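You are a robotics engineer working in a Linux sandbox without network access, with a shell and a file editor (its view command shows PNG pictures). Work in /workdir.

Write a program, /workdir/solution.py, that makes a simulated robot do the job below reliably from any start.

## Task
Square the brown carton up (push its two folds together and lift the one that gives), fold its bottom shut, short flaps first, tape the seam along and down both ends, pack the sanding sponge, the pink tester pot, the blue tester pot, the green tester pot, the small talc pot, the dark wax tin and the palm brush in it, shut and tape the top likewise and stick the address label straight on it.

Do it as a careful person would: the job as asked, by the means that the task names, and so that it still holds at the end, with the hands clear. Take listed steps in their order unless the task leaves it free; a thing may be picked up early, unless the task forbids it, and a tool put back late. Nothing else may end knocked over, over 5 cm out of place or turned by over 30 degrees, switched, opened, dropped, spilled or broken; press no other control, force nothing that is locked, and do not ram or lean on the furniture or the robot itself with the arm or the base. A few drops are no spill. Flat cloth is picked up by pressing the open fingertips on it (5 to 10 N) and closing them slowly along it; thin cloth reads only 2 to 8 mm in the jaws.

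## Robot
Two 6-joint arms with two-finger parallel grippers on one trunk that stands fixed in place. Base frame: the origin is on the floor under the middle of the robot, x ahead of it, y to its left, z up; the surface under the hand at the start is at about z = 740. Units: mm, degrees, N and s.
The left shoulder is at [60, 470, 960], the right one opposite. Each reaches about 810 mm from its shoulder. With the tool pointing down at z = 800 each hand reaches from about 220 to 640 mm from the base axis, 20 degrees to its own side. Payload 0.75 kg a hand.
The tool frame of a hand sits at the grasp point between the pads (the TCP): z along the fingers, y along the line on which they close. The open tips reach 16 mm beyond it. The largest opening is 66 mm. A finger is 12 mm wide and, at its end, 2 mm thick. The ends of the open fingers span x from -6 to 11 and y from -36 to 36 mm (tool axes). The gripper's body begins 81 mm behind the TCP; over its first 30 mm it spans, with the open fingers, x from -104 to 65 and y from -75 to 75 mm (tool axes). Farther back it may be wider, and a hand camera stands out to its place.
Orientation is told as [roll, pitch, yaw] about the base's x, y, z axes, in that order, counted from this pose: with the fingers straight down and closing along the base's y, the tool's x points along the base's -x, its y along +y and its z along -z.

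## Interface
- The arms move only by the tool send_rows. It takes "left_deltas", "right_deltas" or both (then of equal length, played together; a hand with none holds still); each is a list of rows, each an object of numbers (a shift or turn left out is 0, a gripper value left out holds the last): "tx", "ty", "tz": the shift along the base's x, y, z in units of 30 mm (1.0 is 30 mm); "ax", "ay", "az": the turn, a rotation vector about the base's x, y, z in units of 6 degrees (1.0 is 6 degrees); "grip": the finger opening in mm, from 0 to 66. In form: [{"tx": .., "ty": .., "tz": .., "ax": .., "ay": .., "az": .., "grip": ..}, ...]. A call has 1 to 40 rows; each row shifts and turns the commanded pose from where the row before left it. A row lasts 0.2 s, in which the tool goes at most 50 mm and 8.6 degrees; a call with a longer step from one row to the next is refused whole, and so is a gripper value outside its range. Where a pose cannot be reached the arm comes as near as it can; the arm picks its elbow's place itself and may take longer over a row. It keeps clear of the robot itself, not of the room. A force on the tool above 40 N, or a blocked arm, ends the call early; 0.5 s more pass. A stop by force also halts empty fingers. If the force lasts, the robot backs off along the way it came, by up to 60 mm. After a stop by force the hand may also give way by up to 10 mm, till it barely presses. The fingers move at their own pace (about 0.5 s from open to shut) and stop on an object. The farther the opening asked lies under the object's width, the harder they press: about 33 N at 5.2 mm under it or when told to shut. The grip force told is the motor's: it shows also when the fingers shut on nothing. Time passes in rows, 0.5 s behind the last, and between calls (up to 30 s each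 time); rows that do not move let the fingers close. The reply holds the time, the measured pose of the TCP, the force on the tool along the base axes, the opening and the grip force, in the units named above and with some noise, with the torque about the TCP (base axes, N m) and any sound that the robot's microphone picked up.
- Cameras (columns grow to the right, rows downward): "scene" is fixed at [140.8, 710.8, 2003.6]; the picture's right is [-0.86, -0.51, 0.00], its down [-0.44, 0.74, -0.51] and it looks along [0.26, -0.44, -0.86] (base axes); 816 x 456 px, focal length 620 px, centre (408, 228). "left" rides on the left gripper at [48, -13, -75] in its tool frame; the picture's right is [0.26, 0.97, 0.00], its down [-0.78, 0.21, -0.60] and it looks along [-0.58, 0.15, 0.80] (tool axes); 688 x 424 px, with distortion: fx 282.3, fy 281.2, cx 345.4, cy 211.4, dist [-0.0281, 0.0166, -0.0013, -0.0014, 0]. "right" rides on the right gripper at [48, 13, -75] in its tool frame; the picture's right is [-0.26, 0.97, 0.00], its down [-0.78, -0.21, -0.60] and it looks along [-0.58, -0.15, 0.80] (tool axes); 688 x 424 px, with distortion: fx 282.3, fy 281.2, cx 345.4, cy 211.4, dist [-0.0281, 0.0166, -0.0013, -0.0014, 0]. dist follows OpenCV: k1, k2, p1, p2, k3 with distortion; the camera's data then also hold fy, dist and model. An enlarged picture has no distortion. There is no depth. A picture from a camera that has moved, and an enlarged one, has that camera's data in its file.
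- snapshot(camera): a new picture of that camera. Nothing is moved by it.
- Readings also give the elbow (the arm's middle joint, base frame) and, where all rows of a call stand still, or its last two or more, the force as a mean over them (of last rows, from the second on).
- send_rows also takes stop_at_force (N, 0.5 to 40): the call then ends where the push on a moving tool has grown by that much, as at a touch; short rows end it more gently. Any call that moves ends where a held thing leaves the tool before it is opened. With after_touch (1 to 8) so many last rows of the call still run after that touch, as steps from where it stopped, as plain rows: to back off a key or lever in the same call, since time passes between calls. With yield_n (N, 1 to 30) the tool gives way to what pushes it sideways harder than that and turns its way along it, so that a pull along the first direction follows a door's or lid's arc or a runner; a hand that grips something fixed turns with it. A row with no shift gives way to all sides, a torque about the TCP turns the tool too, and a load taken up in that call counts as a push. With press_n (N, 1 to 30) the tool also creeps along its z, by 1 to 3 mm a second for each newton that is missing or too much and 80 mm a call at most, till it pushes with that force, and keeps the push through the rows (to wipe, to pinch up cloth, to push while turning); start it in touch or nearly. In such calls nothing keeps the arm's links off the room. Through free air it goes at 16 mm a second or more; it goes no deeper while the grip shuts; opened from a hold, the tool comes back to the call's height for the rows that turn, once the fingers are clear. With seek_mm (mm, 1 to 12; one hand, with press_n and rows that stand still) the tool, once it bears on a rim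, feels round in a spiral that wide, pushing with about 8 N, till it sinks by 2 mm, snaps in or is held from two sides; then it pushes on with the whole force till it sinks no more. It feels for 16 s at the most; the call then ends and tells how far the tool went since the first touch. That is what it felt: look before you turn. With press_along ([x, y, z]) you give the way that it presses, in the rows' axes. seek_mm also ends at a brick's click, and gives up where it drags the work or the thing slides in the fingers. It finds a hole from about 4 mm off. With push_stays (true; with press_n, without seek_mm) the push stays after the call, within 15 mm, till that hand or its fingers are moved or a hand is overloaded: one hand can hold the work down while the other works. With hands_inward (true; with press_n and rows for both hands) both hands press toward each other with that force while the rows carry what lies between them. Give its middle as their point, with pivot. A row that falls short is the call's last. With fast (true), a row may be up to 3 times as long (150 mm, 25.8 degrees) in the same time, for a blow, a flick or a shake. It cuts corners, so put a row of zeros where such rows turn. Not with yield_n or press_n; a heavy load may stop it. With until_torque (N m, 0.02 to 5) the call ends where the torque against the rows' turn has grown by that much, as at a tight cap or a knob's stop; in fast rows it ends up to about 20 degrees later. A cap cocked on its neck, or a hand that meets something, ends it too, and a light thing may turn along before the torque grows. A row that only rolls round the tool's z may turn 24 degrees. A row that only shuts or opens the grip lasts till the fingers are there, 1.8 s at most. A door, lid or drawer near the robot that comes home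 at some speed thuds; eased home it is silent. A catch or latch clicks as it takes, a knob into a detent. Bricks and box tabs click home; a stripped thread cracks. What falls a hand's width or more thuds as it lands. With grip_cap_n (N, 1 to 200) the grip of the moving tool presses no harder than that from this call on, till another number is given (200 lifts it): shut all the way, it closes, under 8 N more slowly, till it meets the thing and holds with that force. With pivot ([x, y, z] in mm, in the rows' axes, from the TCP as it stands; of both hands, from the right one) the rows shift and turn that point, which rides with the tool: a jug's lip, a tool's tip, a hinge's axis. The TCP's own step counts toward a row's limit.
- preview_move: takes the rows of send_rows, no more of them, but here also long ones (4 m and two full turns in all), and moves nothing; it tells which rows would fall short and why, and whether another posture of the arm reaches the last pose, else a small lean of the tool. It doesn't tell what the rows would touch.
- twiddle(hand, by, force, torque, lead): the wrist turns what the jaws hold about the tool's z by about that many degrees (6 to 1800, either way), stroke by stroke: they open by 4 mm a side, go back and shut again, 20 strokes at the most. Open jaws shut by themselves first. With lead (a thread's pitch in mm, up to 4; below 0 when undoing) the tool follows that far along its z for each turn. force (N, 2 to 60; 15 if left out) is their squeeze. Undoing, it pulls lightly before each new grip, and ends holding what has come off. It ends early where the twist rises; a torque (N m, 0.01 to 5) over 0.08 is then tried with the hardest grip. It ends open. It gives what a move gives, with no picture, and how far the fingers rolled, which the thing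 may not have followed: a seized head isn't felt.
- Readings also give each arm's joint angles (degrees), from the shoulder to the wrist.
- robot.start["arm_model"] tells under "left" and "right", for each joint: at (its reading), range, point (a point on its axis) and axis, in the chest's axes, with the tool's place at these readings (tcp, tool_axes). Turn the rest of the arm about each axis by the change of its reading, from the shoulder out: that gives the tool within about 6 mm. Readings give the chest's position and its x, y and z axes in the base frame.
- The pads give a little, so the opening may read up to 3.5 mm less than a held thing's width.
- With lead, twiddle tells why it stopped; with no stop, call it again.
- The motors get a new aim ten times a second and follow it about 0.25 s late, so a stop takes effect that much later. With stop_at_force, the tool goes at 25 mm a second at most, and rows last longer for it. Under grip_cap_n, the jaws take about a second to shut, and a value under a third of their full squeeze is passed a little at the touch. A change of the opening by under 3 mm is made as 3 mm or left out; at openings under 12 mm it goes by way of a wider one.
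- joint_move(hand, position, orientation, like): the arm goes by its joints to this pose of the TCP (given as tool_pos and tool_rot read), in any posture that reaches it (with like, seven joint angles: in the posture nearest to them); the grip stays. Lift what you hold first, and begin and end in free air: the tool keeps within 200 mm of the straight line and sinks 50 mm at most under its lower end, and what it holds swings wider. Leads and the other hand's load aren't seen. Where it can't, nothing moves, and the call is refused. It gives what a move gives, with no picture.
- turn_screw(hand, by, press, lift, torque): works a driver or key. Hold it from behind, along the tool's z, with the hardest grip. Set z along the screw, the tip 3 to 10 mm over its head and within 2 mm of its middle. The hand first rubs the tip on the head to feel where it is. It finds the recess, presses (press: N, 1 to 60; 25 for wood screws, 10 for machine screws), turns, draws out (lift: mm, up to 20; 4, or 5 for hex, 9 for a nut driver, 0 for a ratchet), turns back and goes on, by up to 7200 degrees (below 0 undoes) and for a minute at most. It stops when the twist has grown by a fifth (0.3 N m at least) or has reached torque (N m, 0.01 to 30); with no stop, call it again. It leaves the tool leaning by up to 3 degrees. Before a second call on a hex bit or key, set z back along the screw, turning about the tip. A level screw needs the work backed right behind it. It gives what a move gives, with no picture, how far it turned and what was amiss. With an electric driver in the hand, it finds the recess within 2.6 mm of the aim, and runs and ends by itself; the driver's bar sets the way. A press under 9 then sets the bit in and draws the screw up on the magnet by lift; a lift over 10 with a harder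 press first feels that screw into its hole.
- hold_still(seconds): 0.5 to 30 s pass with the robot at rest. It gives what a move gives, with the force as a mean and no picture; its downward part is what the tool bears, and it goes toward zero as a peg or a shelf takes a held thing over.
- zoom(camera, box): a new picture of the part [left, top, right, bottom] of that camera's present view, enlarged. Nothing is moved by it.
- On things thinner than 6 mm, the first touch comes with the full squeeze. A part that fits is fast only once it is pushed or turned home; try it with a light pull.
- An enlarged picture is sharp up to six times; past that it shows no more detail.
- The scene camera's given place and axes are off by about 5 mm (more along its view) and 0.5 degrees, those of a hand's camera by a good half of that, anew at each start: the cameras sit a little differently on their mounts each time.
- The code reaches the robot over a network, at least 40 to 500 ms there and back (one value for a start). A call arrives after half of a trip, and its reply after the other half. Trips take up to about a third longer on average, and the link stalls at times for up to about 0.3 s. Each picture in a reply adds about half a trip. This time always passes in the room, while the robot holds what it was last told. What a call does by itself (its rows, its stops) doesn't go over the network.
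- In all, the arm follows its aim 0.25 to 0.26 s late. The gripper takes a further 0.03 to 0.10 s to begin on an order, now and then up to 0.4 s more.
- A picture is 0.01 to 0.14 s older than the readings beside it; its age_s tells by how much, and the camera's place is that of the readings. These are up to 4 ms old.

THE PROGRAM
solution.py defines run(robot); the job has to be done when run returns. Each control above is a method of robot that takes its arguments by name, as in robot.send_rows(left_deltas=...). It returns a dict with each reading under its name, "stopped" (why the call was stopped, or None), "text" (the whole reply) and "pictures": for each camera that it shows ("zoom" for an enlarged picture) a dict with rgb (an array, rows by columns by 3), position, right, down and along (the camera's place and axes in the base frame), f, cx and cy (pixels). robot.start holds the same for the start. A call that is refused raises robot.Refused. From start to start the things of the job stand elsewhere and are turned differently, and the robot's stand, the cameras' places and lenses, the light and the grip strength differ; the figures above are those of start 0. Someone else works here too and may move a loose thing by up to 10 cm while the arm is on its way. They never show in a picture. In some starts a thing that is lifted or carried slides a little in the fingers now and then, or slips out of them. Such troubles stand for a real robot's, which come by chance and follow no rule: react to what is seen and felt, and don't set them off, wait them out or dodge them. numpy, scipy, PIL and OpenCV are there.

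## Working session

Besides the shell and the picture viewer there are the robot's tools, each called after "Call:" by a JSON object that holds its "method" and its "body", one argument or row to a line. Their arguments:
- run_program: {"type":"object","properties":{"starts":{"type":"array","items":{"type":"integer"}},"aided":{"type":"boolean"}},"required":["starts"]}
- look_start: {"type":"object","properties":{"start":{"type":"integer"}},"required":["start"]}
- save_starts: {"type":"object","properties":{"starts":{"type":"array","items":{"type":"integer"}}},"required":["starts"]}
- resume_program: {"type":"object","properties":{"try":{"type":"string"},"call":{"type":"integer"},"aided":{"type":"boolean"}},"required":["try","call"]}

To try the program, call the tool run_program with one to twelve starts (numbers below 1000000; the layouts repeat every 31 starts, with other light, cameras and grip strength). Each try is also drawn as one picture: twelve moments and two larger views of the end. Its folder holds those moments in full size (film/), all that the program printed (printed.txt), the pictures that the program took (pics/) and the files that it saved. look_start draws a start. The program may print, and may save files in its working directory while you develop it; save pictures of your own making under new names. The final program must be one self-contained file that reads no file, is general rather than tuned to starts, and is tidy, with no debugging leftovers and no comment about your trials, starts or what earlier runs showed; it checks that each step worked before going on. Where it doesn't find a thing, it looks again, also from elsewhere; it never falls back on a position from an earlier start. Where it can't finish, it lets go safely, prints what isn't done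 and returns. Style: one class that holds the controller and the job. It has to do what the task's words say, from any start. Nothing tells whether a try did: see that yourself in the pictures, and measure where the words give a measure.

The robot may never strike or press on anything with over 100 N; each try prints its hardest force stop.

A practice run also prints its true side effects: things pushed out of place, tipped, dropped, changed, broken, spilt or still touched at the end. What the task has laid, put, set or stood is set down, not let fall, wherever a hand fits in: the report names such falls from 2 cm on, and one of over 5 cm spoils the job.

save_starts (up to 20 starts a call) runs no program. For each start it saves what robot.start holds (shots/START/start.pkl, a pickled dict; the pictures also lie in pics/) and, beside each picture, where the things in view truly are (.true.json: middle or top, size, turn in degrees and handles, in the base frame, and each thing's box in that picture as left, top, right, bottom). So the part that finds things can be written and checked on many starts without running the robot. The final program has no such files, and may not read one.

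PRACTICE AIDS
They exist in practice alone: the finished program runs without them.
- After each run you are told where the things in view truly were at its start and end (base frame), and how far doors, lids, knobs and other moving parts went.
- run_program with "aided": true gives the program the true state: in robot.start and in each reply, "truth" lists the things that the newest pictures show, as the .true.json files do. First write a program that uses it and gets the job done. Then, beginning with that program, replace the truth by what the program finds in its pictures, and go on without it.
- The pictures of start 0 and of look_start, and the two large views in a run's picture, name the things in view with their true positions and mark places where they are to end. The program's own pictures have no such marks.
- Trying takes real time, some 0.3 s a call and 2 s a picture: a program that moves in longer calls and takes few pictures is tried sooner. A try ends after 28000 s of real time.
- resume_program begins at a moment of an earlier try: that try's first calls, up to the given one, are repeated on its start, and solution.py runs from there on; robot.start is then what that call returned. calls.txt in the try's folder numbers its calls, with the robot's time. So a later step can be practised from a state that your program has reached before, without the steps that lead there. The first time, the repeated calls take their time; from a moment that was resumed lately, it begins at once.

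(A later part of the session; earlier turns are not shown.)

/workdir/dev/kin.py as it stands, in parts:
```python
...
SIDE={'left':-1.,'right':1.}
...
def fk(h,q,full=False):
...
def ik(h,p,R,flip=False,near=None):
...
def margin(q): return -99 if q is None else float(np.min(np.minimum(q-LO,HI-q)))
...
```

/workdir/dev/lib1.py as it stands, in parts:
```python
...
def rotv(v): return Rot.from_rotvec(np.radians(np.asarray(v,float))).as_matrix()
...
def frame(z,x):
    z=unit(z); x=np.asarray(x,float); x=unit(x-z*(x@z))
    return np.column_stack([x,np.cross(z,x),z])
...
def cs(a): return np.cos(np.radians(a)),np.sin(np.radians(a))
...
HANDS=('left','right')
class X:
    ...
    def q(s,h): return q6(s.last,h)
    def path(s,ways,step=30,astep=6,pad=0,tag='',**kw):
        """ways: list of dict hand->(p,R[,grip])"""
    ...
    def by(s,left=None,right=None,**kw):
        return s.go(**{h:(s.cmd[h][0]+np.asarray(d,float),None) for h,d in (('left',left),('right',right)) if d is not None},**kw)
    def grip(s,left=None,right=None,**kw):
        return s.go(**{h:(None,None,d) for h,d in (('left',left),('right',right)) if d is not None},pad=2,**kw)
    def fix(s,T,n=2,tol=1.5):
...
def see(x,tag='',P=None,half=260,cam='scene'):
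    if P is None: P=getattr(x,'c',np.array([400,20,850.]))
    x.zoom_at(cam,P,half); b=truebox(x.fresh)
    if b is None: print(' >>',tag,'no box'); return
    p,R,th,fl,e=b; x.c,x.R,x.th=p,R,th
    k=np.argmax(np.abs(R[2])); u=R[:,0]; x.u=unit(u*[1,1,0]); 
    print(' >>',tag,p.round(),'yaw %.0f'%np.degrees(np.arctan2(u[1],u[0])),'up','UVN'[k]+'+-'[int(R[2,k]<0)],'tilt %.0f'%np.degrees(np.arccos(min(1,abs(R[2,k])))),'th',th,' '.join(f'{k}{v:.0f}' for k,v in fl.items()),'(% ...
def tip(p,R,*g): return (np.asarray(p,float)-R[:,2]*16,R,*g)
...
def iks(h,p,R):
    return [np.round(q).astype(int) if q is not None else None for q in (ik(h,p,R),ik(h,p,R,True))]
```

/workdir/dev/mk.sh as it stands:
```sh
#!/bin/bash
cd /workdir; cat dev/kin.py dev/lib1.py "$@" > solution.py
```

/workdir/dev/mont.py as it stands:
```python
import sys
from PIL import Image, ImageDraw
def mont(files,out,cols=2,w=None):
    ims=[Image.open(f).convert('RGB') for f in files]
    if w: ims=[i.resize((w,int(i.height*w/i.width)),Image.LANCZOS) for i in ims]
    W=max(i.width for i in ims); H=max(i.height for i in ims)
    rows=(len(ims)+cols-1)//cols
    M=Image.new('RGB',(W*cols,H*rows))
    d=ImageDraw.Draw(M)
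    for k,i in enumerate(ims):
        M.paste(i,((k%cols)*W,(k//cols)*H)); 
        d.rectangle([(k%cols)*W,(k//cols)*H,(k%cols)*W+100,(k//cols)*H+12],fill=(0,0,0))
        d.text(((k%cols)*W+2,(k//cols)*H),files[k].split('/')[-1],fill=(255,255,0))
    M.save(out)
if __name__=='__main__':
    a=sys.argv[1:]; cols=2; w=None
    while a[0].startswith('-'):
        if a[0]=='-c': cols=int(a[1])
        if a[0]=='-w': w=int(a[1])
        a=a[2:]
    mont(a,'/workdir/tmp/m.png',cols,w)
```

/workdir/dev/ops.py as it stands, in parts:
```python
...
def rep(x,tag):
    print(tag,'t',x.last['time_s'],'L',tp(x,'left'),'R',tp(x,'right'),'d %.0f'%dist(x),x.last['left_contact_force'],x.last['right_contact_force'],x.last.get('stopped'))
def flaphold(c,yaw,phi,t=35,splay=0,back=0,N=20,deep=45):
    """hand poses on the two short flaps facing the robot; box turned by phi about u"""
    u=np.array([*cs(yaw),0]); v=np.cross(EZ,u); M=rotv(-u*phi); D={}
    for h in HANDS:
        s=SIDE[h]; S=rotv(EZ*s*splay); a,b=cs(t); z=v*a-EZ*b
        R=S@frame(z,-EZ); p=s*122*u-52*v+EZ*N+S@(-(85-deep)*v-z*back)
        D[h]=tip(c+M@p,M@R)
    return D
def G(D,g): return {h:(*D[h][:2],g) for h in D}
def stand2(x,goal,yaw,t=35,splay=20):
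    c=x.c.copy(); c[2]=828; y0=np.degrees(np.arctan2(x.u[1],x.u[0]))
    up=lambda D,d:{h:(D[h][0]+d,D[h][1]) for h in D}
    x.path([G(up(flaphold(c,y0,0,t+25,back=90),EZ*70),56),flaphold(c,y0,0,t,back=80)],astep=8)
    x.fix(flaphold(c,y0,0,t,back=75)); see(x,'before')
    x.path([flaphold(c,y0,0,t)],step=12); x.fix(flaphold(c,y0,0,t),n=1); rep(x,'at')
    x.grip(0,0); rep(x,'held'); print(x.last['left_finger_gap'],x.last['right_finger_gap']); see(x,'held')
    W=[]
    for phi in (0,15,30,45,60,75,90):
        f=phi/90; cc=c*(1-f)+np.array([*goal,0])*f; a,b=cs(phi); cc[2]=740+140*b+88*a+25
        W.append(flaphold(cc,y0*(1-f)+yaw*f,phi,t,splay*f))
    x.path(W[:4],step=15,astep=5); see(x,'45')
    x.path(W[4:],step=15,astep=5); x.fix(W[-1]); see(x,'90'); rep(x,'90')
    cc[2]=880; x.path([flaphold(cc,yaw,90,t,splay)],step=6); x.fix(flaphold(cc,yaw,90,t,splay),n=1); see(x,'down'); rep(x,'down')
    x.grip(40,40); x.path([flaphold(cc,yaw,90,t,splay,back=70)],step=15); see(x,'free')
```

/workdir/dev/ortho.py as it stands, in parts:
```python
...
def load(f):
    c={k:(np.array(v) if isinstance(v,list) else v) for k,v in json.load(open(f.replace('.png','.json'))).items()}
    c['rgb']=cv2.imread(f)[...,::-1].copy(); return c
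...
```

Call:
{"method": "resume_program", "body": {
  "try": "021_start9",
  "call": 57,
  "aided": true
}}

```text
start 9: the program ran to its end; ended at 93 s after 23 calls; force stops 0; side effects: kit carton left bottom is still touched; kit carton right bottom is still touched; kit carton back bottom is still touched; picture: runs/024_start9/film.png
truly, at the start (base frame, mm): brown carton middle [427.0, 141.0, 742.0], turned -87.0 degrees; sanding sponge middle [427.0, 377.0, 752.0], turned 69.0 degrees; brown carton inside top [377.0, 139.0, 828.0], turned -87.0 degrees; pink tester pot middle [332.0, 340.0, 762.0], turned -96.0 degrees; blue tester pot middle [435.0, 478.0, 762.0], turned 137.0 degrees; green tester pot middle [331.0, 558.0, 762.0], turned 155.0 degrees; small talc pot middle [517.0, 519.0, 762.0], turned -69.0 degrees; dark wax tin middle [302.0, 414.0, 753.0], turned -56.0 degrees; palm brush middle [270.0, 278.0, 761.0], turned 70.0 degrees; address label middle [518.0, -369.0, 815.0], turned -87.0 degrees; brown carton back bottom flap middle [337.0, -34.0, 752.0], turned to 0.0 degrees (shut 90.0, open 0.0); brown carton front bottom flap middle [328.0, 136.0, 742.0], turned to 0.0 degrees (shut 90.0, open 0.0); brown carton left bottom flap middle [330.0, 171.0, 749.0], turned to 0.0 degrees (shut 90.0, open 0.0); brown carton back wall middle [436.0, -28.0, 752.0], turned to 178.0 degrees (shut 90.0, open 0.0); brown carton left wall middle [425.0, 176.0, 749.0], turned to 2.0 degrees (shut 90.0, open 0.0); brown carton back top flap middle [534.0, -23.0, 752.0], turned to 0.0 degrees (shut 90.0, open 0.0)
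truly, at the end (base frame, mm): brown carton middle [328.0, 32.0, 889.0], turned -87.0 degrees; sanding sponge middle [427.0, 377.0, 752.0], turned 69.0 degrees; brown carton inside top [405.0, 30.0, 953.0], turned -87.0 degrees; pink tester pot middle [332.0, 340.0, 762.0], turned -96.0 degrees; blue tester pot middle [435.0, 478.0, 762.0], turned 137.0 degrees; green tester pot middle [331.0, 558.0, 762.0], turned 155.0 degrees; small talc pot middle [517.0, 519.0, 762.0], turned -69.0 degrees; dark wax tin middle [302.0, 414.0, 753.0], turned -56.0 degrees; palm brush middle [270.0, 278.0, 761.0], turned 70.0 degrees; address label middle [518.0, -369.0, 815.0], turned -87.0 degrees; brown carton left bottom flap middle [392.0, 152.0, 1007.0], turned to -13.5 degrees (shut 90.0, open 0.0); brown carton right bottom flap middle [402.0, -110.0, 985.0], turned to -11.9 degrees (shut 90.0, open 0.0); brown carton left wall middle [408.0, 150.0, 914.0], turned to 86.1 degrees (shut 90.0, open 0.0); brown carton right wall middle [419.0, -92.0, 894.0], turned to 86.1 degrees (shut 90.0, open 0.0); brown carton back bottom flap middle [482.0, 17.0, 1016.0], turned to -1.1 degrees (shut 90.0, open 0.0); brown carton back wall middle [499.0, 26.0, 919.0], turned to 93.9 degrees (shut 90.0, open 0.0)
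truly, parts that move: brown carton back bottom flap turns from 90 (shut) to 0 (open) degrees: 0 at the start, -1.3 to 0 on the way, -1.1 at the end; brown carton front bottom flap turns from 90 (shut) to 0 (open) degrees: 0 at the start, 0 to 1.1 on the way, 1 at the end; brown carton left bottom flap turns from 90 (shut) to 0 (open) degrees: 0 at the start, -18.3 to 0 on the way, -13.5 at the end; brown carton back wall turns from 90 (shut) to 0 (open) degrees: 178 at the start, 92.1 to 178 on the way, 93.9 at the end; brown carton left wall turns from 90 (shut) to 0 (open) degrees: 2 at the start, 2 to 87.9 on the way, 86.1 at the end; brown carton back top flap turns from 90 (shut) to 0 (open) degrees: 0 at the start, 0 to 0 on the way, 0 at the end; brown carton right wall turns from 90 (shut) to 0 (open) degrees: 87.9 at the start, 78 to 87.9 on the way, 86.1 at the end; brown carton right bottom flap turns from 90 (shut) to 0 (open) degrees: -0.6 at the start, -21.8 to 3.3 on the way, -11.9 at the end
 >> start [424.  20. 829.] yaw -80 up N+ tilt 0 th 87.9 fb1 lb0 lt0 rb-1  
 >> before [424.  20. 829.] yaw -80 up N+ tilt 0 th 87.9 fb1 bb0 lb0 rb-1  
at t 76.1 L [312.2 125.5 848.7] R [ 354.4 -116.8  848.3] d 246 [-0.7, 2.9, 3.9] [-1.5, -6.7, 2.4] None
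held t 77.8 L [313.8 127.5 848.5] R [ 354.8 -116.8  848.3] d 248 [-0.8, 3.9, 4.5] [-1.9, -5.8, 5.0] None
2.6 2.6
 >> held [445.  16. 829.] yaw -79 up N+ tilt 0 th 87.2 fb1 bb-1 lb-1 rb3  
 >> 45 [394.  17. 914.] yaw -84 up V- tilt 42 th 85.3 fb1 bb-1 lb-8 rb-11  
 >> 90 [355.  12. 895.] yaw -85 up V- tilt 4 th 86.6 fb1 bb-1 lb-15 rb-22  
90 t 86.7 L [384.1 143.2 995.3] R [ 392.7 -122.5  993.9] d 266 [-0.2, -6.3, 1.3] [-6.2, 3.0, 0.3] None
 >> down [362.  13. 881.] yaw -85 up V- tilt 0 th 86.7 bb-1 lb-18 rb-22  
down t 89.5 L [386.2 144.9 984.2] R [ 394.2 -123.   978.9] d 268 [5.9, -1.2, 32.0] [11.5, 7.6, 14.8] None
  !! IK right 4 [ 438.1 -144.7 1025.2] None
 >> free [412.  29. 904.] yaw -87 up V- tilt 11 th 86.2 fb1 bb-1 lb-14 rb-12
```

```bash
cd /workdir; python3 dev/mont.py -c 2 -w 600 $(ls runs/024_start9/pics/*zoom*.png | tail -6)
```

```text
(no output)
```

View /workdir/tmp/m.png

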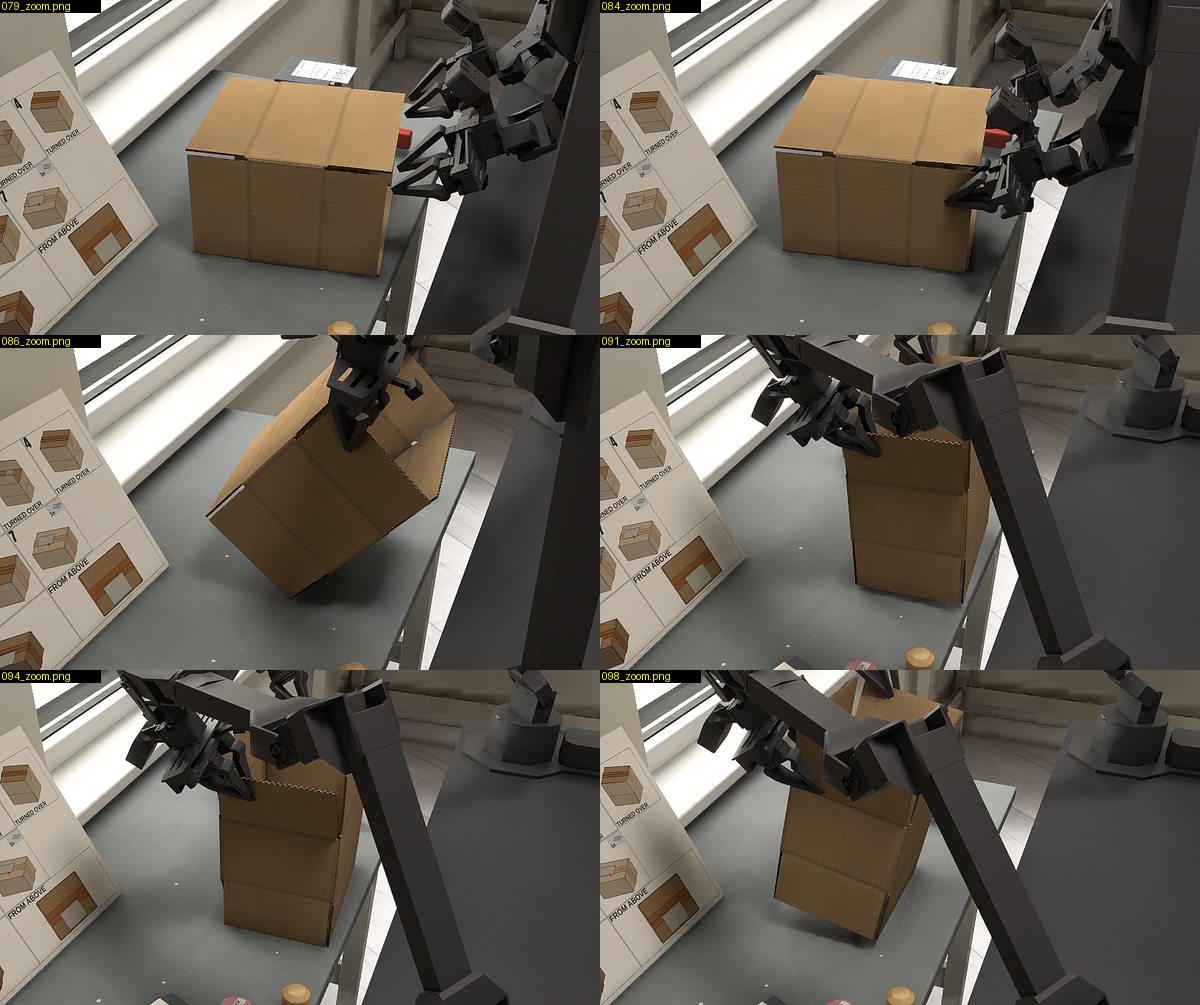

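```bash
cd /workdir; python3 - <<'EOF'
s=open('dev/ops.py').read()
s=s[:s.index('def flaphold')]
s+='''def G(D,g): return {h:(*D[h][:2],g) for h in D}
def shifted(D,d): return {h:(D[h][0]+np.asarray(d,float),*D[h][1:]) for h in D}
def swing(x,T,**kw):
    """joint-space move"""
    Q={}
    for h,t in T.items():
        q0=ik(h,*x.cmd[h],near=x.q(h)); q0=x.q(h) if q0 is None else q0
        c=[q for q in (ik(h,*t[:2]),ik(h,*t[:2],True)) if margin(q)>0]
        if not c: print('  !! swing no IK',h,t[0],iks(h,*t[:2])); return x.path([T],**kw)
        Q[h]=(q0,min(c,key=lambda q:np.abs(q-q0).sum()))
    n=int(max(np.abs(b-a).max() for a,b in Q.values())/6)+1
    return x.path([{h:(*fk(h,a+(b-a)*i/n),*T[h][2:]) for h,(a,b) in Q.items()} for i in range(1,n+1)],step=45,astep=8.4,**kw)
def flaphold(c,yaw,phi,t=35,splay=0,back=0,N=5,deep=36):
    """hand poses on the two short flaps facing the robot; box turned by phi about u"""
    u=np.array([*cs(yaw),0]); v=np.cross(EZ,u); M=rotv(-u*phi); D={}
    for h in HANDS:
        s=SIDE[h]; S=rotv(EZ*s*splay); a,b=cs(t); z=v*a-EZ*b
        R=S@frame(z,-EZ); p=s*122*u-52*v+EZ*N+S@(-(85-deep)*v-z*back)
        D[h]=tip(c+M@p,M@R)
    return D
def stand2(x,goal,yaw,t=32,splay=20):
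    c=x.c.copy(); c[2]=828; y0=np.degrees(np.arctan2(x.u[1],x.u[0]))
    x.path([G(shifted(flaphold(c,y0,0,t+25,back=90),EZ*70),56),flaphold(c,y0,0,t,back=70)],astep=8)
    x.fix(flaphold(c,y0,0,t,back=65))
    x.path([flaphold(c,y0,0,t)],step=12); x.fix(flaphold(c,y0,0,t),n=1)
    x.grip(0,0); see(x,'held')
    W=[]
    for phi in (0,15,30,45,60,75,90):
        f=phi/90; cc=c*(1-f)+np.array([*goal,0])*f; a,b=cs(phi); cc[2]=740+140*b+88*a+25
        W.append(flaphold(cc,y0*(1-f)+yaw*f,phi,t,splay*f))
    x.path(W,step=15,astep=5); x.fix(W[-1])
    x.by(left=[0,0,-45],right=[0,0,-45],step=4,stop_at_force=8); rep(x,'down')
    cc[2]=880
    x.grip(30,30); x.path([G(flaphold(cc,yaw,90,t-10,5),40),flaphold(cc,yaw,90,t-25,5,deep=-25)],step=15); see(x,'free')
def shorts(x,H,end=140):
    c,u=x.c.copy(),x.u; c[2]=H-3.5
    def T(a,tilt,out=0,r=62):
        ca,sa=cs(a); D={}
        for h in HANDS:
            s=SIDE[h]; p=c+s*u*(120-r*sa+4*ca+out)+EZ*(r*ca+4*sa); ct,st=cs(tilt)
            D[h]=tip(p,frame(-EZ*ct-s*u*st,s*u),0)
        return D
    swing(x,shifted(T(0,45,50),EZ*50)); x.path([T(0,55,35)]); x.fix({h:t[:2] for h,t in T(0,55,25).items()})
    x.path([T(a,t) for a,t in ((0,55),(20,52),(40,48),(60,44),(75,40),(90,36))],step=10,pad=2); see(x,'90'); rep(x,'90')
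    x.path([T(a,t) for a,t in ((105,31),(120,26),(end,22))],step=10,pad=4); see(x,'over'); rep(x,'over')
    x.path([T(a,t) for a,t in ((120,26),(100,31),(70,35))],step=10)
    x.by(left=-u*90+EZ*70,right=u*90+EZ*70); see(x,'rest')
'''
open('dev/ops.py','w').write(s)
EOF
cat > dev/e.py <<'EOF'
def run(robot):
    x=X(robot); x.verbose=False
    see(x,'start')
    x.path([{h:(x.cmd[h][0]+[0,-SIDE[h]*40,160],None) for h in HANDS}])
    stand2(x,(380,10),-88)
    shorts(x,936.5)
EOF
dev/mk.sh dev/sq.py dev/ops.py dev/e.py
```

```text
(no output)
```

Call:
{"method": "resume_program", "body": {
  "try": "021_start9",
  "call": 57,
  "aided": true
}}

```text
start 9: the program ran to its end; ended at 112 s after 28 calls; force stops 0; side effects: kit carton is still touched; kit carton back bottom is still touched; picture: runs/025_start9/film.png
truly, at the start (base frame, mm): brown carton middle [427.0, 141.0, 742.0], turned -87.0 degrees; sanding sponge middle [427.0, 377.0, 752.0], turned 69.0 degrees; brown carton inside top [377.0, 139.0, 828.0], turned -87.0 degrees; pink tester pot middle [332.0, 340.0, 762.0], turned -96.0 degrees; blue tester pot middle [435.0, 478.0, 762.0], turned 137.0 degrees; green tester pot middle [331.0, 558.0, 762.0], turned 155.0 degrees; small talc pot middle [517.0, 519.0, 762.0], turned -69.0 degrees; dark wax tin middle [302.0, 414.0, 753.0], turned -56.0 degrees; palm brush middle [270.0, 278.0, 761.0], turned 70.0 degrees; address label middle [518.0, -369.0, 815.0], turned -87.0 degrees; brown carton back bottom flap middle [337.0, -34.0, 752.0], turned to 0.0 degrees (shut 90.0, open 0.0); brown carton front bottom flap middle [328.0, 136.0, 742.0], turned to 0.0 degrees (shut 90.0, open 0.0); brown carton left bottom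 flap middle [330.0, 171.0, 749.0], turned to 0.0 degrees (shut 90.0, open 0.0); brown carton back wall middle [436.0, -28.0, 752.0], turned to 178.0 degrees (shut 90.0, open 0.0); brown carton left wall middle [425.0, 176.0, 749.0], turned to 2.0 degrees (shut 90.0, open 0.0); brown carton back top flap middle [534.0, -23.0, 752.0], turned to 0.0 degrees (shut 90.0, open 0.0)
truly, at the end (base frame, mm): brown carton middle [273.0, 42.0, 881.0], turned -34.0 degrees; sanding sponge middle [427.0, 377.0, 752.0], turned 69.0 degrees; brown carton inside top [320.0, 112.0, 935.0], turned -34.0 degrees; pink tester pot middle [332.0, 340.0, 762.0], turned -96.0 degrees; blue tester pot middle [435.0, 478.0, 762.0], turned 137.0 degrees; green tester pot middle [331.0, 558.0, 762.0], turned 155.0 degrees; small talc pot middle [517.0, 519.0, 762.0], turned -69.0 degrees; dark wax tin middle [302.0, 414.0, 753.0], turned -56.0 degrees; palm brush middle [270.0, 278.0, 761.0], turned 70.0 degrees; address label middle [518.0, -369.0, 815.0], turned -87.0 degrees; brown carton left bottom flap middle [254.0, 130.0, 979.0], turned to 0.4 degrees (shut 90.0, open 0.0); brown carton back bottom flap middle [437.0, 84.0, 987.0], turned to -0.1 degrees (shut 90.0, open 0.0); brown carton front bottom flap middle [270.0, 37.0, 980.0], turned to -1.0 degrees (shut 90.0, open 0.0); brown carton right bottom flap middle [453.0, -7.0, 979.0], turned to 1.6 degrees (shut 90.0, open 0.0); brown carton left wall middle [256.0, 134.0, 885.0], turned to 48.7 degrees (shut 90.0, open 0.0); brown carton back wall middle [439.0, 88.0, 888.0], turned to 131.3 degrees (shut 90.0, open 0.0)
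truly, parts that move: brown carton back bottom flap turns from 90 (shut) to 0 (open) degrees: 0 at the start, -5.7 to 0 on the way, -0.1 at the end; brown carton front bottom flap turns from 90 (shut) to 0 (open) degrees: 0 at the start, -1.5 to 1.1 on the way, -1 at the end; brown carton left bottom flap turns from 90 (shut) to 0 (open) degrees: 0 at the start, -17.7 to 0.7 on the way, 0.4 at the end; brown carton back wall turns from 90 (shut) to 0 (open) degrees: 178 at the start, 92.1 to 178 on the way, 131.3 at the end; brown carton left wall turns from 90 (shut) to 0 (open) degrees: 2 at the start, 2 to 87.9 on the way, 48.7 at the end; brown carton back top flap turns from 90 (shut) to 0 (open) degrees: 0 at the start, 0 to 0 on the way, 0 at the end; brown carton right wall turns from 90 (shut) to 0 (open) degrees: 87.9 at the start, 14.1 to 87.9 on the way, 17.8 at the end; brown carton right bottom flap turns from 90 (shut) to 0 (open) degrees: -0.6 at the start, -24.8 to 6.5 on the way, 1.6 at the end
 >> start [424.  20. 829.] yaw -80 up N+ tilt 0 th 87.9 fb1 lb0 lt0 rb-1  
 >> held [429.  11. 829.] yaw -80 up N+ tilt 0 th 87.1 fb1 bb0 lb-1 rb3  
down t 87.8 L [375.1 140.  982.4] R [ 383.3 -119.9  977.2] d 260 [-5.0, -0.2, -1.7] [-8.8, -3.7, -4.1] stopped in row 9 (left hand): the force on the tool changed by as much as was asked; the commanded pose now lies on the row's line, as far along as the tool got
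 >> free [365.  16. 881.] yaw -86 up V- tilt 0 th 84.9 fb1 bb0 lb-3 rb-7  
 >> 90 [345.  21. 881.] yaw -40 up V- tilt 0 th 14.099999999999994 fb-1 bb-1 lb1 rb2  
90 t 104.6 L [349.4  55.2 939.7] R [355.5 -19.9 943.5] d 75 [-3.9, 4.2, 0.7] [-2.5, -4.4, 0.8] None
 >> over [346.  22. 881.] yaw -40 up V- tilt 0 th 15.099999999999994 fb-2 bb-6 rb6  
over t 107.6 L [351.5  72.7 894. ] R [366.  -30.2 928.1] d 109 [0.3, 0.6, 1.9] [1.6, -0.2, 24.6] None
 >> rest [356.  65. 885.] yaw -34 up V- tilt 3 th 48.69999999999999 fb-1 bb-0 lb0 rb2
```

```bash
cd /workdir; ls runs/025_start9/film; tail -12 runs/025_start9/calls.txt | cut -c1-150; python3 dev/mont.py -c 2 -w 600 $(ls runs/025_start9/pics/*zoom*.png | tail -4) $(ls runs/025_start9/film/*.png | tail -6 | head -2)
```

```text
00_65s.png
01_66s.png
02_71s.png
03_71s.png
04_77s.png
05_84s.png
06_89s.png
07_97s.png
08_105s.png
09_105s.png
10_111s.png
11_112s.png
74 91.6 s zoom
75 96.7 s send_rows
76 98.0 s send_rows
77 98.9 s send_rows
78 99.7 s send_rows
79 104.6 s send_rows
80 104.7 s zoom
81 107.6 s send_rows
82 107.8 s zoom
83 110.7 s send_rows
84 112.2 s send_rows
85 112.3 s zoom
```

View /workdir/tmp/m.png

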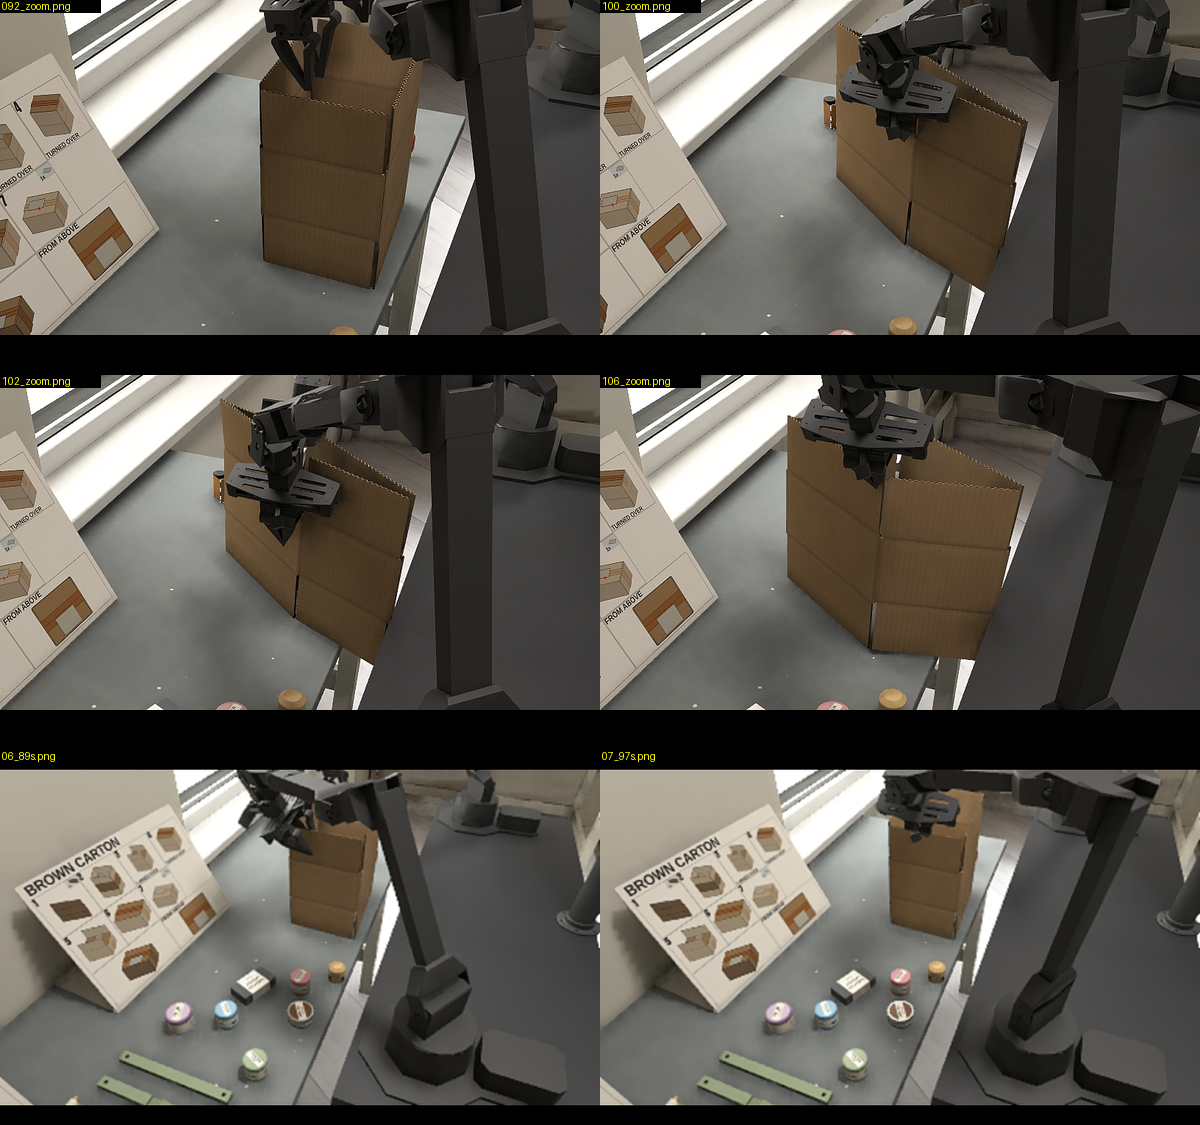

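```bash
cd /workdir; python3 - <<'EOF'
s=open('dev/ops.py').read()
s=s[:s.index('def shorts')]
s+='''def shorts(x,H,end=140):
    c,u=x.c.copy(),x.u; c[2]=H-3.5
    def T(a,tilt,out=0,r=62):
        ca,sa=cs(a); D={}
        for h in HANDS:
            s=SIDE[h]; p=c+s*u*(120-r*sa+6*ca+out)+EZ*(r*ca+6*sa); ct,st=cs(tilt)
            D[h]=tip(p,frame(-EZ*ct-s*u*st,s*u),66)
        return D
    swing(x,shifted(T(0,45,50),EZ*50)); x.path([T(0,55,35)]); x.fix({h:t[:2] for h,t in T(0,55,25).items()})
    for a,t in ((0,55),(15,53),(30,50),(60,44),(90,36),(105,31),(120,26),(end,22)):
        x.path([T(a,t)],step=8,pad=1); see(x,a)
        if x.th<65: return
    rep(x,'over')
    x.path([T(a,t) for a,t in ((120,26),(100,31),(70,35))],step=10)
    x.by(left=-u*90+EZ*70,right=u*90+EZ*70); see(x,'rest')
'''
open('dev/ops.py','w').write(s)
EOF
cat > dev/e.py <<'EOF'
def run(robot):
    x=X(robot); x.verbose=False
    see(x,'start')
    shorts(x,936.5)
EOF
dev/mk.sh dev/sq.py dev/ops.py dev/e.py
```

```text
(no output)
```

Call:
{"method": "resume_program", "body": {
  "try": "025_start9",
  "call": 74,
  "aided": true
}}

```text
start 9: the program ran to its end; ended at 104 s after 11 calls; force stops 0; side effects: kit carton left bottom is still touched; kit carton right bottom is still touched; kit carton back bottom is still touched; picture: runs/026_start9/film.png
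truly, at the start (base frame, mm): brown carton middle [427.0, 141.0, 742.0], turned -87.0 degrees; sanding sponge middle [427.0, 377.0, 752.0], turned 69.0 degrees; brown carton inside top [377.0, 139.0, 828.0], turned -87.0 degrees; pink tester pot middle [332.0, 340.0, 762.0], turned -96.0 degrees; blue tester pot middle [435.0, 478.0, 762.0], turned 137.0 degrees; green tester pot middle [331.0, 558.0, 762.0], turned 155.0 degrees; small talc pot middle [517.0, 519.0, 762.0], turned -69.0 degrees; dark wax tin middle [302.0, 414.0, 753.0], turned -56.0 degrees; palm brush middle [270.0, 278.0, 761.0], turned 70.0 degrees; address label middle [518.0, -369.0, 815.0], turned -87.0 degrees; brown carton back bottom flap middle [337.0, -34.0, 752.0], turned to 0.0 degrees (shut 90.0, open 0.0); brown carton front bottom flap middle [328.0, 136.0, 742.0], turned to 0.0 degrees (shut 90.0, open 0.0); brown carton left bottom flap middle [330.0, 171.0, 749.0], turned to 0.0 degrees (shut 90.0, open 0.0); brown carton back wall middle [436.0, -28.0, 752.0], turned to 178.0 degrees (shut 90.0, open 0.0); brown carton left wall middle [425.0, 176.0, 749.0], turned to 2.0 degrees (shut 90.0, open 0.0); brown carton back top flap middle [534.0, -23.0, 752.0], turned to 0.0 degrees (shut 90.0, open 0.0)
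truly, at the end (base frame, mm): brown carton middle [279.0, 8.0, 881.0], turned -55.0 degrees; sanding sponge middle [427.0, 377.0, 752.0], turned 69.0 degrees; pink tester pot middle [332.0, 340.0, 762.0], turned -96.0 degrees; blue tester pot middle [435.0, 478.0, 762.0], turned 137.0 degrees; green tester pot middle [331.0, 558.0, 762.0], turned 155.0 degrees; small talc pot middle [517.0, 519.0, 762.0], turned -69.0 degrees; dark wax tin middle [302.0, 414.0, 753.0], turned -56.0 degrees; palm brush middle [270.0, 278.0, 761.0], turned 70.0 degrees; brown carton left bottom flap middle [296.0, 111.0, 976.0], turned to 2.5 degrees (shut 90.0, open 0.0); brown carton right bottom flap middle [434.0, -81.0, 976.0], turned to 7.3 degrees (shut 90.0, open 0.0); brown carton left wall middle [296.0, 113.0, 881.0], turned to 57.0 degrees (shut 90.0, open 0.0); brown carton front bottom flap middle [278.0, 8.0, 980.0], turned to -1.1 degrees (shut 90.0, open 0.0); brown carton right wall middle [435.0, -87.0, 881.0], turned to 57.0 degrees (shut 90.0, open 0.0); brown carton back bottom flap middle [453.0, 19.0, 980.0], turned to -2.1 degrees (shut 90.0, open 0.0); brown carton back wall middle [452.0, 18.0, 881.0], turned to 123.0 degrees (shut 90.0, open 0.0); brown carton left top flap middle [296.0, 113.0, 787.0], turned to -0.0 degrees (shut 90.0, open 0.0)
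truly, parts that move: brown carton back bottom flap turns from 90 (shut) to 0 (open) degrees: 0 at the start, -2.1 to 0 on the way, -2.1 at the end; brown carton front bottom flap turns from 90 (shut) to 0 (open) degrees: 0 at the start, -1.1 to 1.1 on the way, -1.1 at the end; brown carton left bottom flap turns from 90 (shut) to 0 (open) degrees: 0 at the start, -17 to 7.1 on the way, 2.5 at the end; brown carton back wall turns from 90 (shut) to 0 (open) degrees: 178 at the start, 92.1 to 178 on the way, 123 at the end; brown carton left wall turns from 90 (shut) to 0 (open) degrees: 2 at the start, 2 to 87.9 on the way, 57 at the end; brown carton back top flap turns from 90 (shut) to 0 (open) degrees: 0 at the start, 0 to 0 on the way, 0 at the end; brown carton right wall turns from 90 (shut) to 0 (open) degrees: 87.9 at the start, 57 to 87.9 on the way, 57 at the end; brown carton right bottom flap turns from 90 (shut) to 0 (open) degrees: -0.6 at the start, -25.3 to 9.8 on the way, 7.3 at the end
 >> start [364.  16. 881.] yaw -87 up V- tilt 0 th 85.3 fb1 bb0 lb-2 rb-7  
 >> 0 [364.  17. 881.] yaw -87 up V- tilt 0 th 85.3 fb1 bb0 lb0 rb-3  
 >> 15 [354.  11. 881.] yaw -81 up V- tilt 0 th 82.1 fb1 bb0 lb7 rb10  
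 >> 30 [365.  13. 881.] yaw -55 up V- tilt 0 th 57.099999999999994 fb-1 bb-2 lb2 rb7
```

```bash
cd /workdir; python3 dev/mont.py -c 2 -w 700 $(ls runs/026_start9/pics/*zoom*.png | tail -3) $(ls runs/026_start9/film/*.png | tail -1); python3 -c "
import pickle
s=pickle.load(open('shots/9/start.pkl','rb'))
import json,glob
T=json.load(open(glob.glob('shots/9/pics/*scene.true.json')[0]))
T=T if isinstance(T,list) else T.get('things',T)
for t in T:
    if 'flap' in t['name'] or 'gun' in t['name']: print(t)
" | head -3
```

```text
{'name': 'brown carton back bottom flap', 'centre': [337.0, -34.0, 752.0], 'handles': [[304.0, -74.0, 752.0]], 'moves': 'turns', 'axis': [0.05, -1.0, 0.0], 'pivot': [380.0, -31.0, 752.0], 'now': 0.0, 'shut_open': [90.0, 0.0], 'box': [438, 138, 505, 208]}
{'name': 'brown carton front bottom flap', 'centre': [328.0, 136.0, 742.0], 'handles': [[291.0, 173.0, 742.0]], 'moves': 'turns', 'axis': [-0.05, 1.0, 0.0], 'pivot': [371.0, 138.0, 742.0], 'now': 0.0, 'shut_open': [90.0, 0.0], 'box': [410, 192, 488, 269]}
{'name': 'brown carton left bottom flap', 'centre': [330.0, 171.0, 749.0], 'handles': [[297.0, 142.0, 750.0]], 'moves': 'turns', 'axis': [0.05, -1.0, 0.03], 'pivot': [373.0, 174.0, 749.0], 'now': 0.0, 'shut_open': [90.0, 0.0], 'box': [407, 200, 478, 267]}
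```

View /workdir/tmp/m.png

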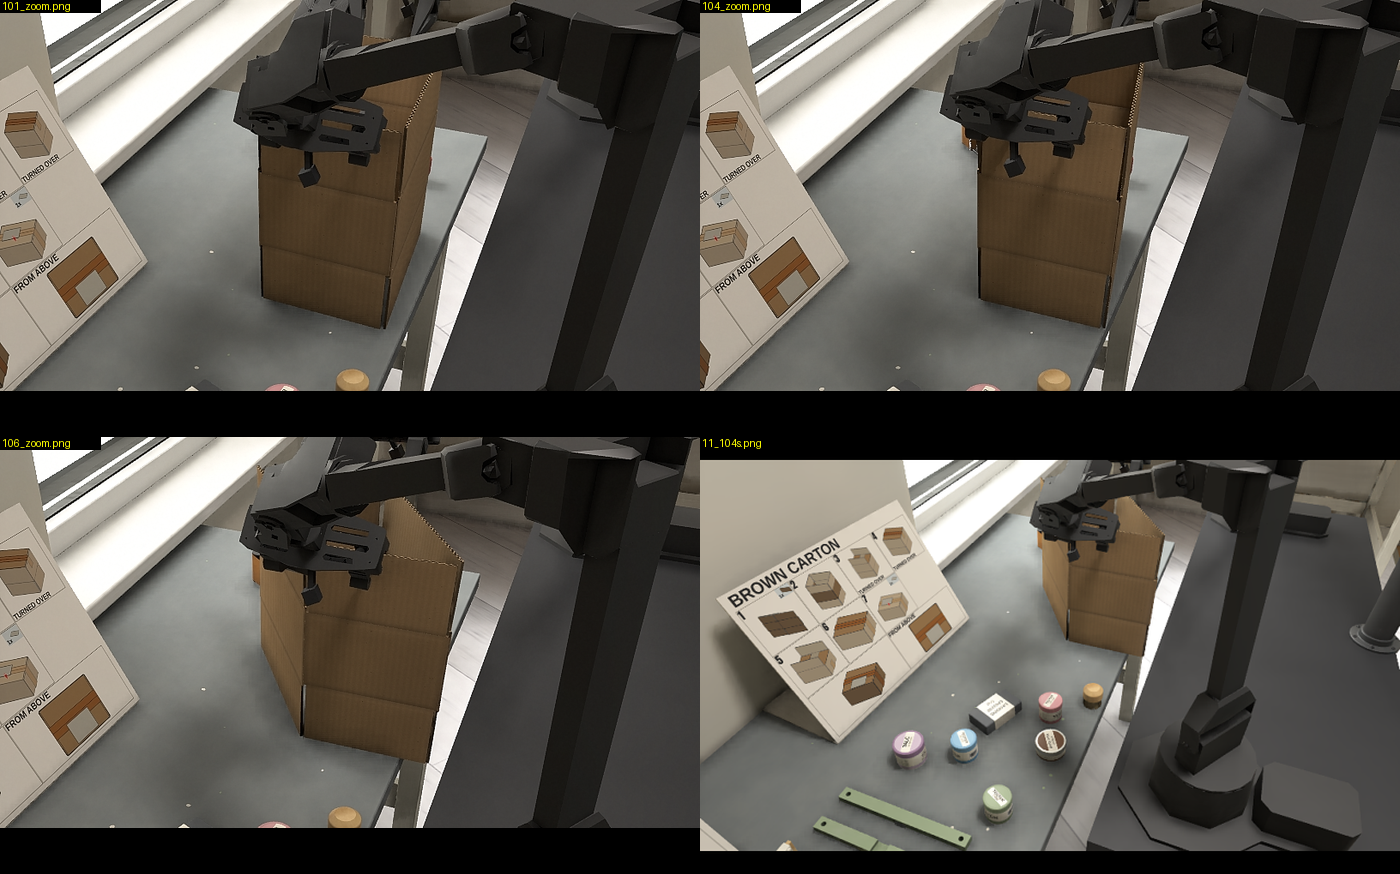

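```bash
cd /workdir; cat >> dev/ops.py <<'EOF'
def onflap(c,u,h,a,t=-15,r=50,H=933,V=0):
    """hand holding the upright short flap on its side, folded inward by a"""
    v=np.cross(EZ,u); s=SIDE[h]; M=rotv(-v*s*a); ct,st=cs(t)
    return tip(np.array([c[0],c[1],H])+s*120*u+V*v+M@(EZ*r+s*2*u),M@frame(-EZ*ct-v*st,-v))
EOF
cat > dev/e.py <<'EOF'
def run(robot):
    x=X(robot); x.verbose=False
    see(x,'start'); c,u=x.c.copy(),x.u
    T=lambda a,b,**k:{'left':onflap(c,u,'left',a,**k),'right':onflap(c,u,'right',b,**k)}
    x.path([G(T(0,-5,r=115),56)]); x.fix(T(0,-5,r=110))
    x.path([T(0,-5)],step=12); x.fix(T(0,-5),n=1); x.grip(0,0); see(x,'held')
    for a in (10,20,30,45):
        x.path([T(a,-10)],step=8,astep=3); x.fix(T(a,-10),n=1); see(x,a); print(x.last['left_wrist_torque'],x.last['right_wrist_torque'],x.last['left_finger_gap'])
    x.grip(left=30); x.path([{'left':onflap(c,u,'left',30,r=120)}]); see(x,'rest')
    x.path([{'left':onflap(c,u,'left',-20,r=150)}])
    for a in (10,20,30,45):
        D={'right':onflap(c,u,'right',a)}
        x.path([D],step=8,astep=3); x.fix(D,n=1); see(x,a)
    x.grip(right=30); x.path([{'right':onflap(c,u,'right',30,r=120)}]); see(x,'rest')
EOF
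dev/mk.sh dev/sq.py dev/ops.py dev/e.py
```

```text
(no output)
```

Call:
{"method": "resume_program", "body": {
  "try": "025_start9",
  "call": 74,
  "aided": true
}}

```text
start 9: the program ran to its end; ended at 128 s after 39 calls; force stops 0; side effects: none; picture: runs/027_start9/film.png
truly, at the start (base frame, mm): brown carton middle [427.0, 141.0, 742.0], turned -87.0 degrees; sanding sponge middle [427.0, 377.0, 752.0], turned 69.0 degrees; brown carton inside top [377.0, 139.0, 828.0], turned -87.0 degrees; pink tester pot middle [332.0, 340.0, 762.0], turned -96.0 degrees; blue tester pot middle [435.0, 478.0, 762.0], turned 137.0 degrees; green tester pot middle [331.0, 558.0, 762.0], turned 155.0 degrees; small talc pot middle [517.0, 519.0, 762.0], turned -69.0 degrees; dark wax tin middle [302.0, 414.0, 753.0], turned -56.0 degrees; palm brush middle [270.0, 278.0, 761.0], turned 70.0 degrees; address label middle [518.0, -369.0, 815.0], turned -87.0 degrees; brown carton back bottom flap middle [337.0, -34.0, 752.0], turned to 0.0 degrees (shut 90.0, open 0.0); brown carton front bottom flap middle [328.0, 136.0, 742.0], turned to 0.0 degrees (shut 90.0, open 0.0); brown carton left bottom flap middle [330.0, 171.0, 749.0], turned to 0.0 degrees (shut 90.0, open 0.0); brown carton back wall middle [436.0, -28.0, 752.0], turned to 178.0 degrees (shut 90.0, open 0.0); brown carton left wall middle [425.0, 176.0, 749.0], turned to 2.0 degrees (shut 90.0, open 0.0); brown carton back top flap middle [534.0, -23.0, 752.0], turned to 0.0 degrees (shut 90.0, open 0.0)
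truly, at the end (base frame, mm): brown carton middle [274.0, 23.0, 881.0], turned -84.0 degrees; sanding sponge middle [427.0, 377.0, 752.0], turned 69.0 degrees; brown carton inside top [360.0, 32.0, 931.0], turned -84.0 degrees; pink tester pot middle [332.0, 340.0, 762.0], turned -96.0 degrees; blue tester pot middle [435.0, 478.0, 762.0], turned 137.0 degrees; green tester pot middle [331.0, 558.0, 762.0], turned 155.0 degrees; small talc pot middle [517.0, 519.0, 762.0], turned -69.0 degrees; dark wax tin middle [302.0, 414.0, 753.0], turned -56.0 degrees; palm brush middle [270.0, 278.0, 761.0], turned 70.0 degrees; address label middle [518.0, -369.0, 815.0], turned -87.0 degrees; brown carton right bottom flap middle [371.0, -78.0, 974.0], turned to 17.2 degrees (shut 90.0, open 0.0); brown carton left bottom flap middle [350.0, 139.0, 974.0], turned to 17.8 degrees (shut 90.0, open 0.0); brown carton front bottom flap middle [274.0, 23.0, 980.0], turned to 0.2 degrees (shut 90.0, open 0.0); brown carton back bottom flap middle [447.0, 38.0, 980.0], turned to 0.0 degrees (shut 90.0, open 0.0); brown carton left wall middle [349.0, 152.0, 881.0], turned to 89.2 degrees (shut 90.0, open 0.0); brown carton right wall middle [373.0, -91.0, 881.0], turned to 89.2 degrees (shut 90.0, open 0.0)
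truly, parts that move: brown carton back bottom flap turns from 90 (shut) to 0 (open) degrees: 0 at the start, 0 to 0 on the way, 0 at the end; brown carton front bottom flap turns from 90 (shut) to 0 (open) degrees: 0 at the start, 0 to 1 on the way, 0.2 at the end; brown carton left bottom flap turns from 90 (shut) to 0 (open) degrees: 0 at the start, -2.1 to 41.3 on the way, 17.8 at the end; brown carton back wall turns from 90 (shut) to 0 (open) degrees: 178 at the start, 89.8 to 178 on the way, 90.8 at the end; brown carton left wall turns from 90 (shut) to 0 (open) degrees: 2 at the start, 2 to 89.7 on the way, 89.2 at the end; brown carton back top flap turns from 90 (shut) to 0 (open) degrees: 0 at the start, 0 to 0 on the way, 0 at the end; brown carton right bottom flap turns from 90 (shut) to 0 (open) degrees: -6.7 at the start, -10.9 to 37.2 on the way, 17.2 at the end; brown carton right wall turns from 90 (shut) to 0 (open) degrees: 85.3 at the start, 85.3 to 90.2 on the way, 89.2 at the end
 >> start [364.  16. 881.] yaw -87 up V- tilt 0 th 85.3 fb1 bb0 lb-2 rb-7  
 >> held [361.  18. 881.] yaw -87 up V- tilt 0 th 87.8 fb1 bb0 lb1 rb-8  
 >> 10 [362.  14. 883.] yaw -88 up V- tilt 0 th 89.3 fb1 bb0 lb9 rb-11  
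[-0.77, -0.01, 0.1] [0.14, -0.01, -0.14] 2.9
 >> 20 [362.  14. 885.] yaw -88 up V- tilt 1 th 89.5 fb1 bb0 lb17 rb-10  
[-0.8, -0.12, -0.02] [0.17, 0.02, -0.05] 3.1
 >> 30 [361.  14. 886.] yaw -87 up V- tilt 1 th 89.7 fb1 bb0 lb27 rb-9  
[-0.63, -0.26, -0.2] [0.34, 0.11, 0.09] 3.2
  !! IK left 4 [355.8  90.7 980.7] [ 64.1  53.9  30.7 -38.7 126.3  46.1]
  !! IK left 0 [354.   96.  973.6] [ 63.6  55.9  28.9 -38.7 129.2  47.2]
 >> 45 [359.  14. 885.] yaw -86 up V- tilt 1 th 88.8 fb0 bb0 lb41 rb-9  
[-1.72, -0.77, -1.31] [0.14, -0.13, 0.07] 2.9
  !! IK left 0 [354.   96.  973.6] [ 63.6  55.9  28.9 -38.7 129.2  47.2]
  !! IK left 0 [355.   87.2 999.5] [ 63.6  55.8  21.5 -38.1 130.5  44.7]
 >> rest [365.   6. 883.] yaw -87 up V- tilt 1 th 87.8 fb0 bb0 lb18 rb-9  
 >> 10 [363.  10. 883.] yaw -86 up V- tilt 1 th 88.5 fb0 bb0 lb18 rb10  
 >> 20 [363.   9. 882.] yaw -85 up V- tilt 0 th 89.0 fb0 bb0 lb18 rb19  
 >> 30 [363.  10. 883.] yaw -85 up V- tilt 1 th 88.5 fb0 bb0 lb18 rb28  
  !! IK right 2 [365.4 -64.4 980.6] None
  !! IK right 0 [364.2 -55.7 970.4] None
 >> 45 [362.  12. 885.] yaw -84 up V- tilt 1 th 90.2 fb0 bb0 lb18 rb37  
  !! IK right 0 [364.2 -55.7 970.4] None
  !! IK right 0 [363.8 -51.4 990.6] None
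 >> rest [361.  31. 881.] yaw -84 up V- tilt 0 th 89.2 fb0 bb0 lb18 rb17
```

```bash
cd /workdir; tail -1 runs/027_start9/calls.txt; python3 - <<'EOF'
s=open('dev/ops.py').read()
s=s.replace("((0,55),(15,53),(30,50),(60,44),(90,36),(105,31),(120,26),(end,22))","((15,53),(30,50),(45,47),(60,44),(75,40),(90,36),(105,31),(end,26))")
open('dev/ops.py','w').write(s)
EOF
cat > dev/e.py <<'EOF'
def run(robot):
    x=X(robot); x.verbose=False
    see(x,'start')
    shorts(x,936.5,122)
EOF
dev/mk.sh dev/sq.py dev/ops.py dev/e.py
```

```text
113 128.3 s zoom
```

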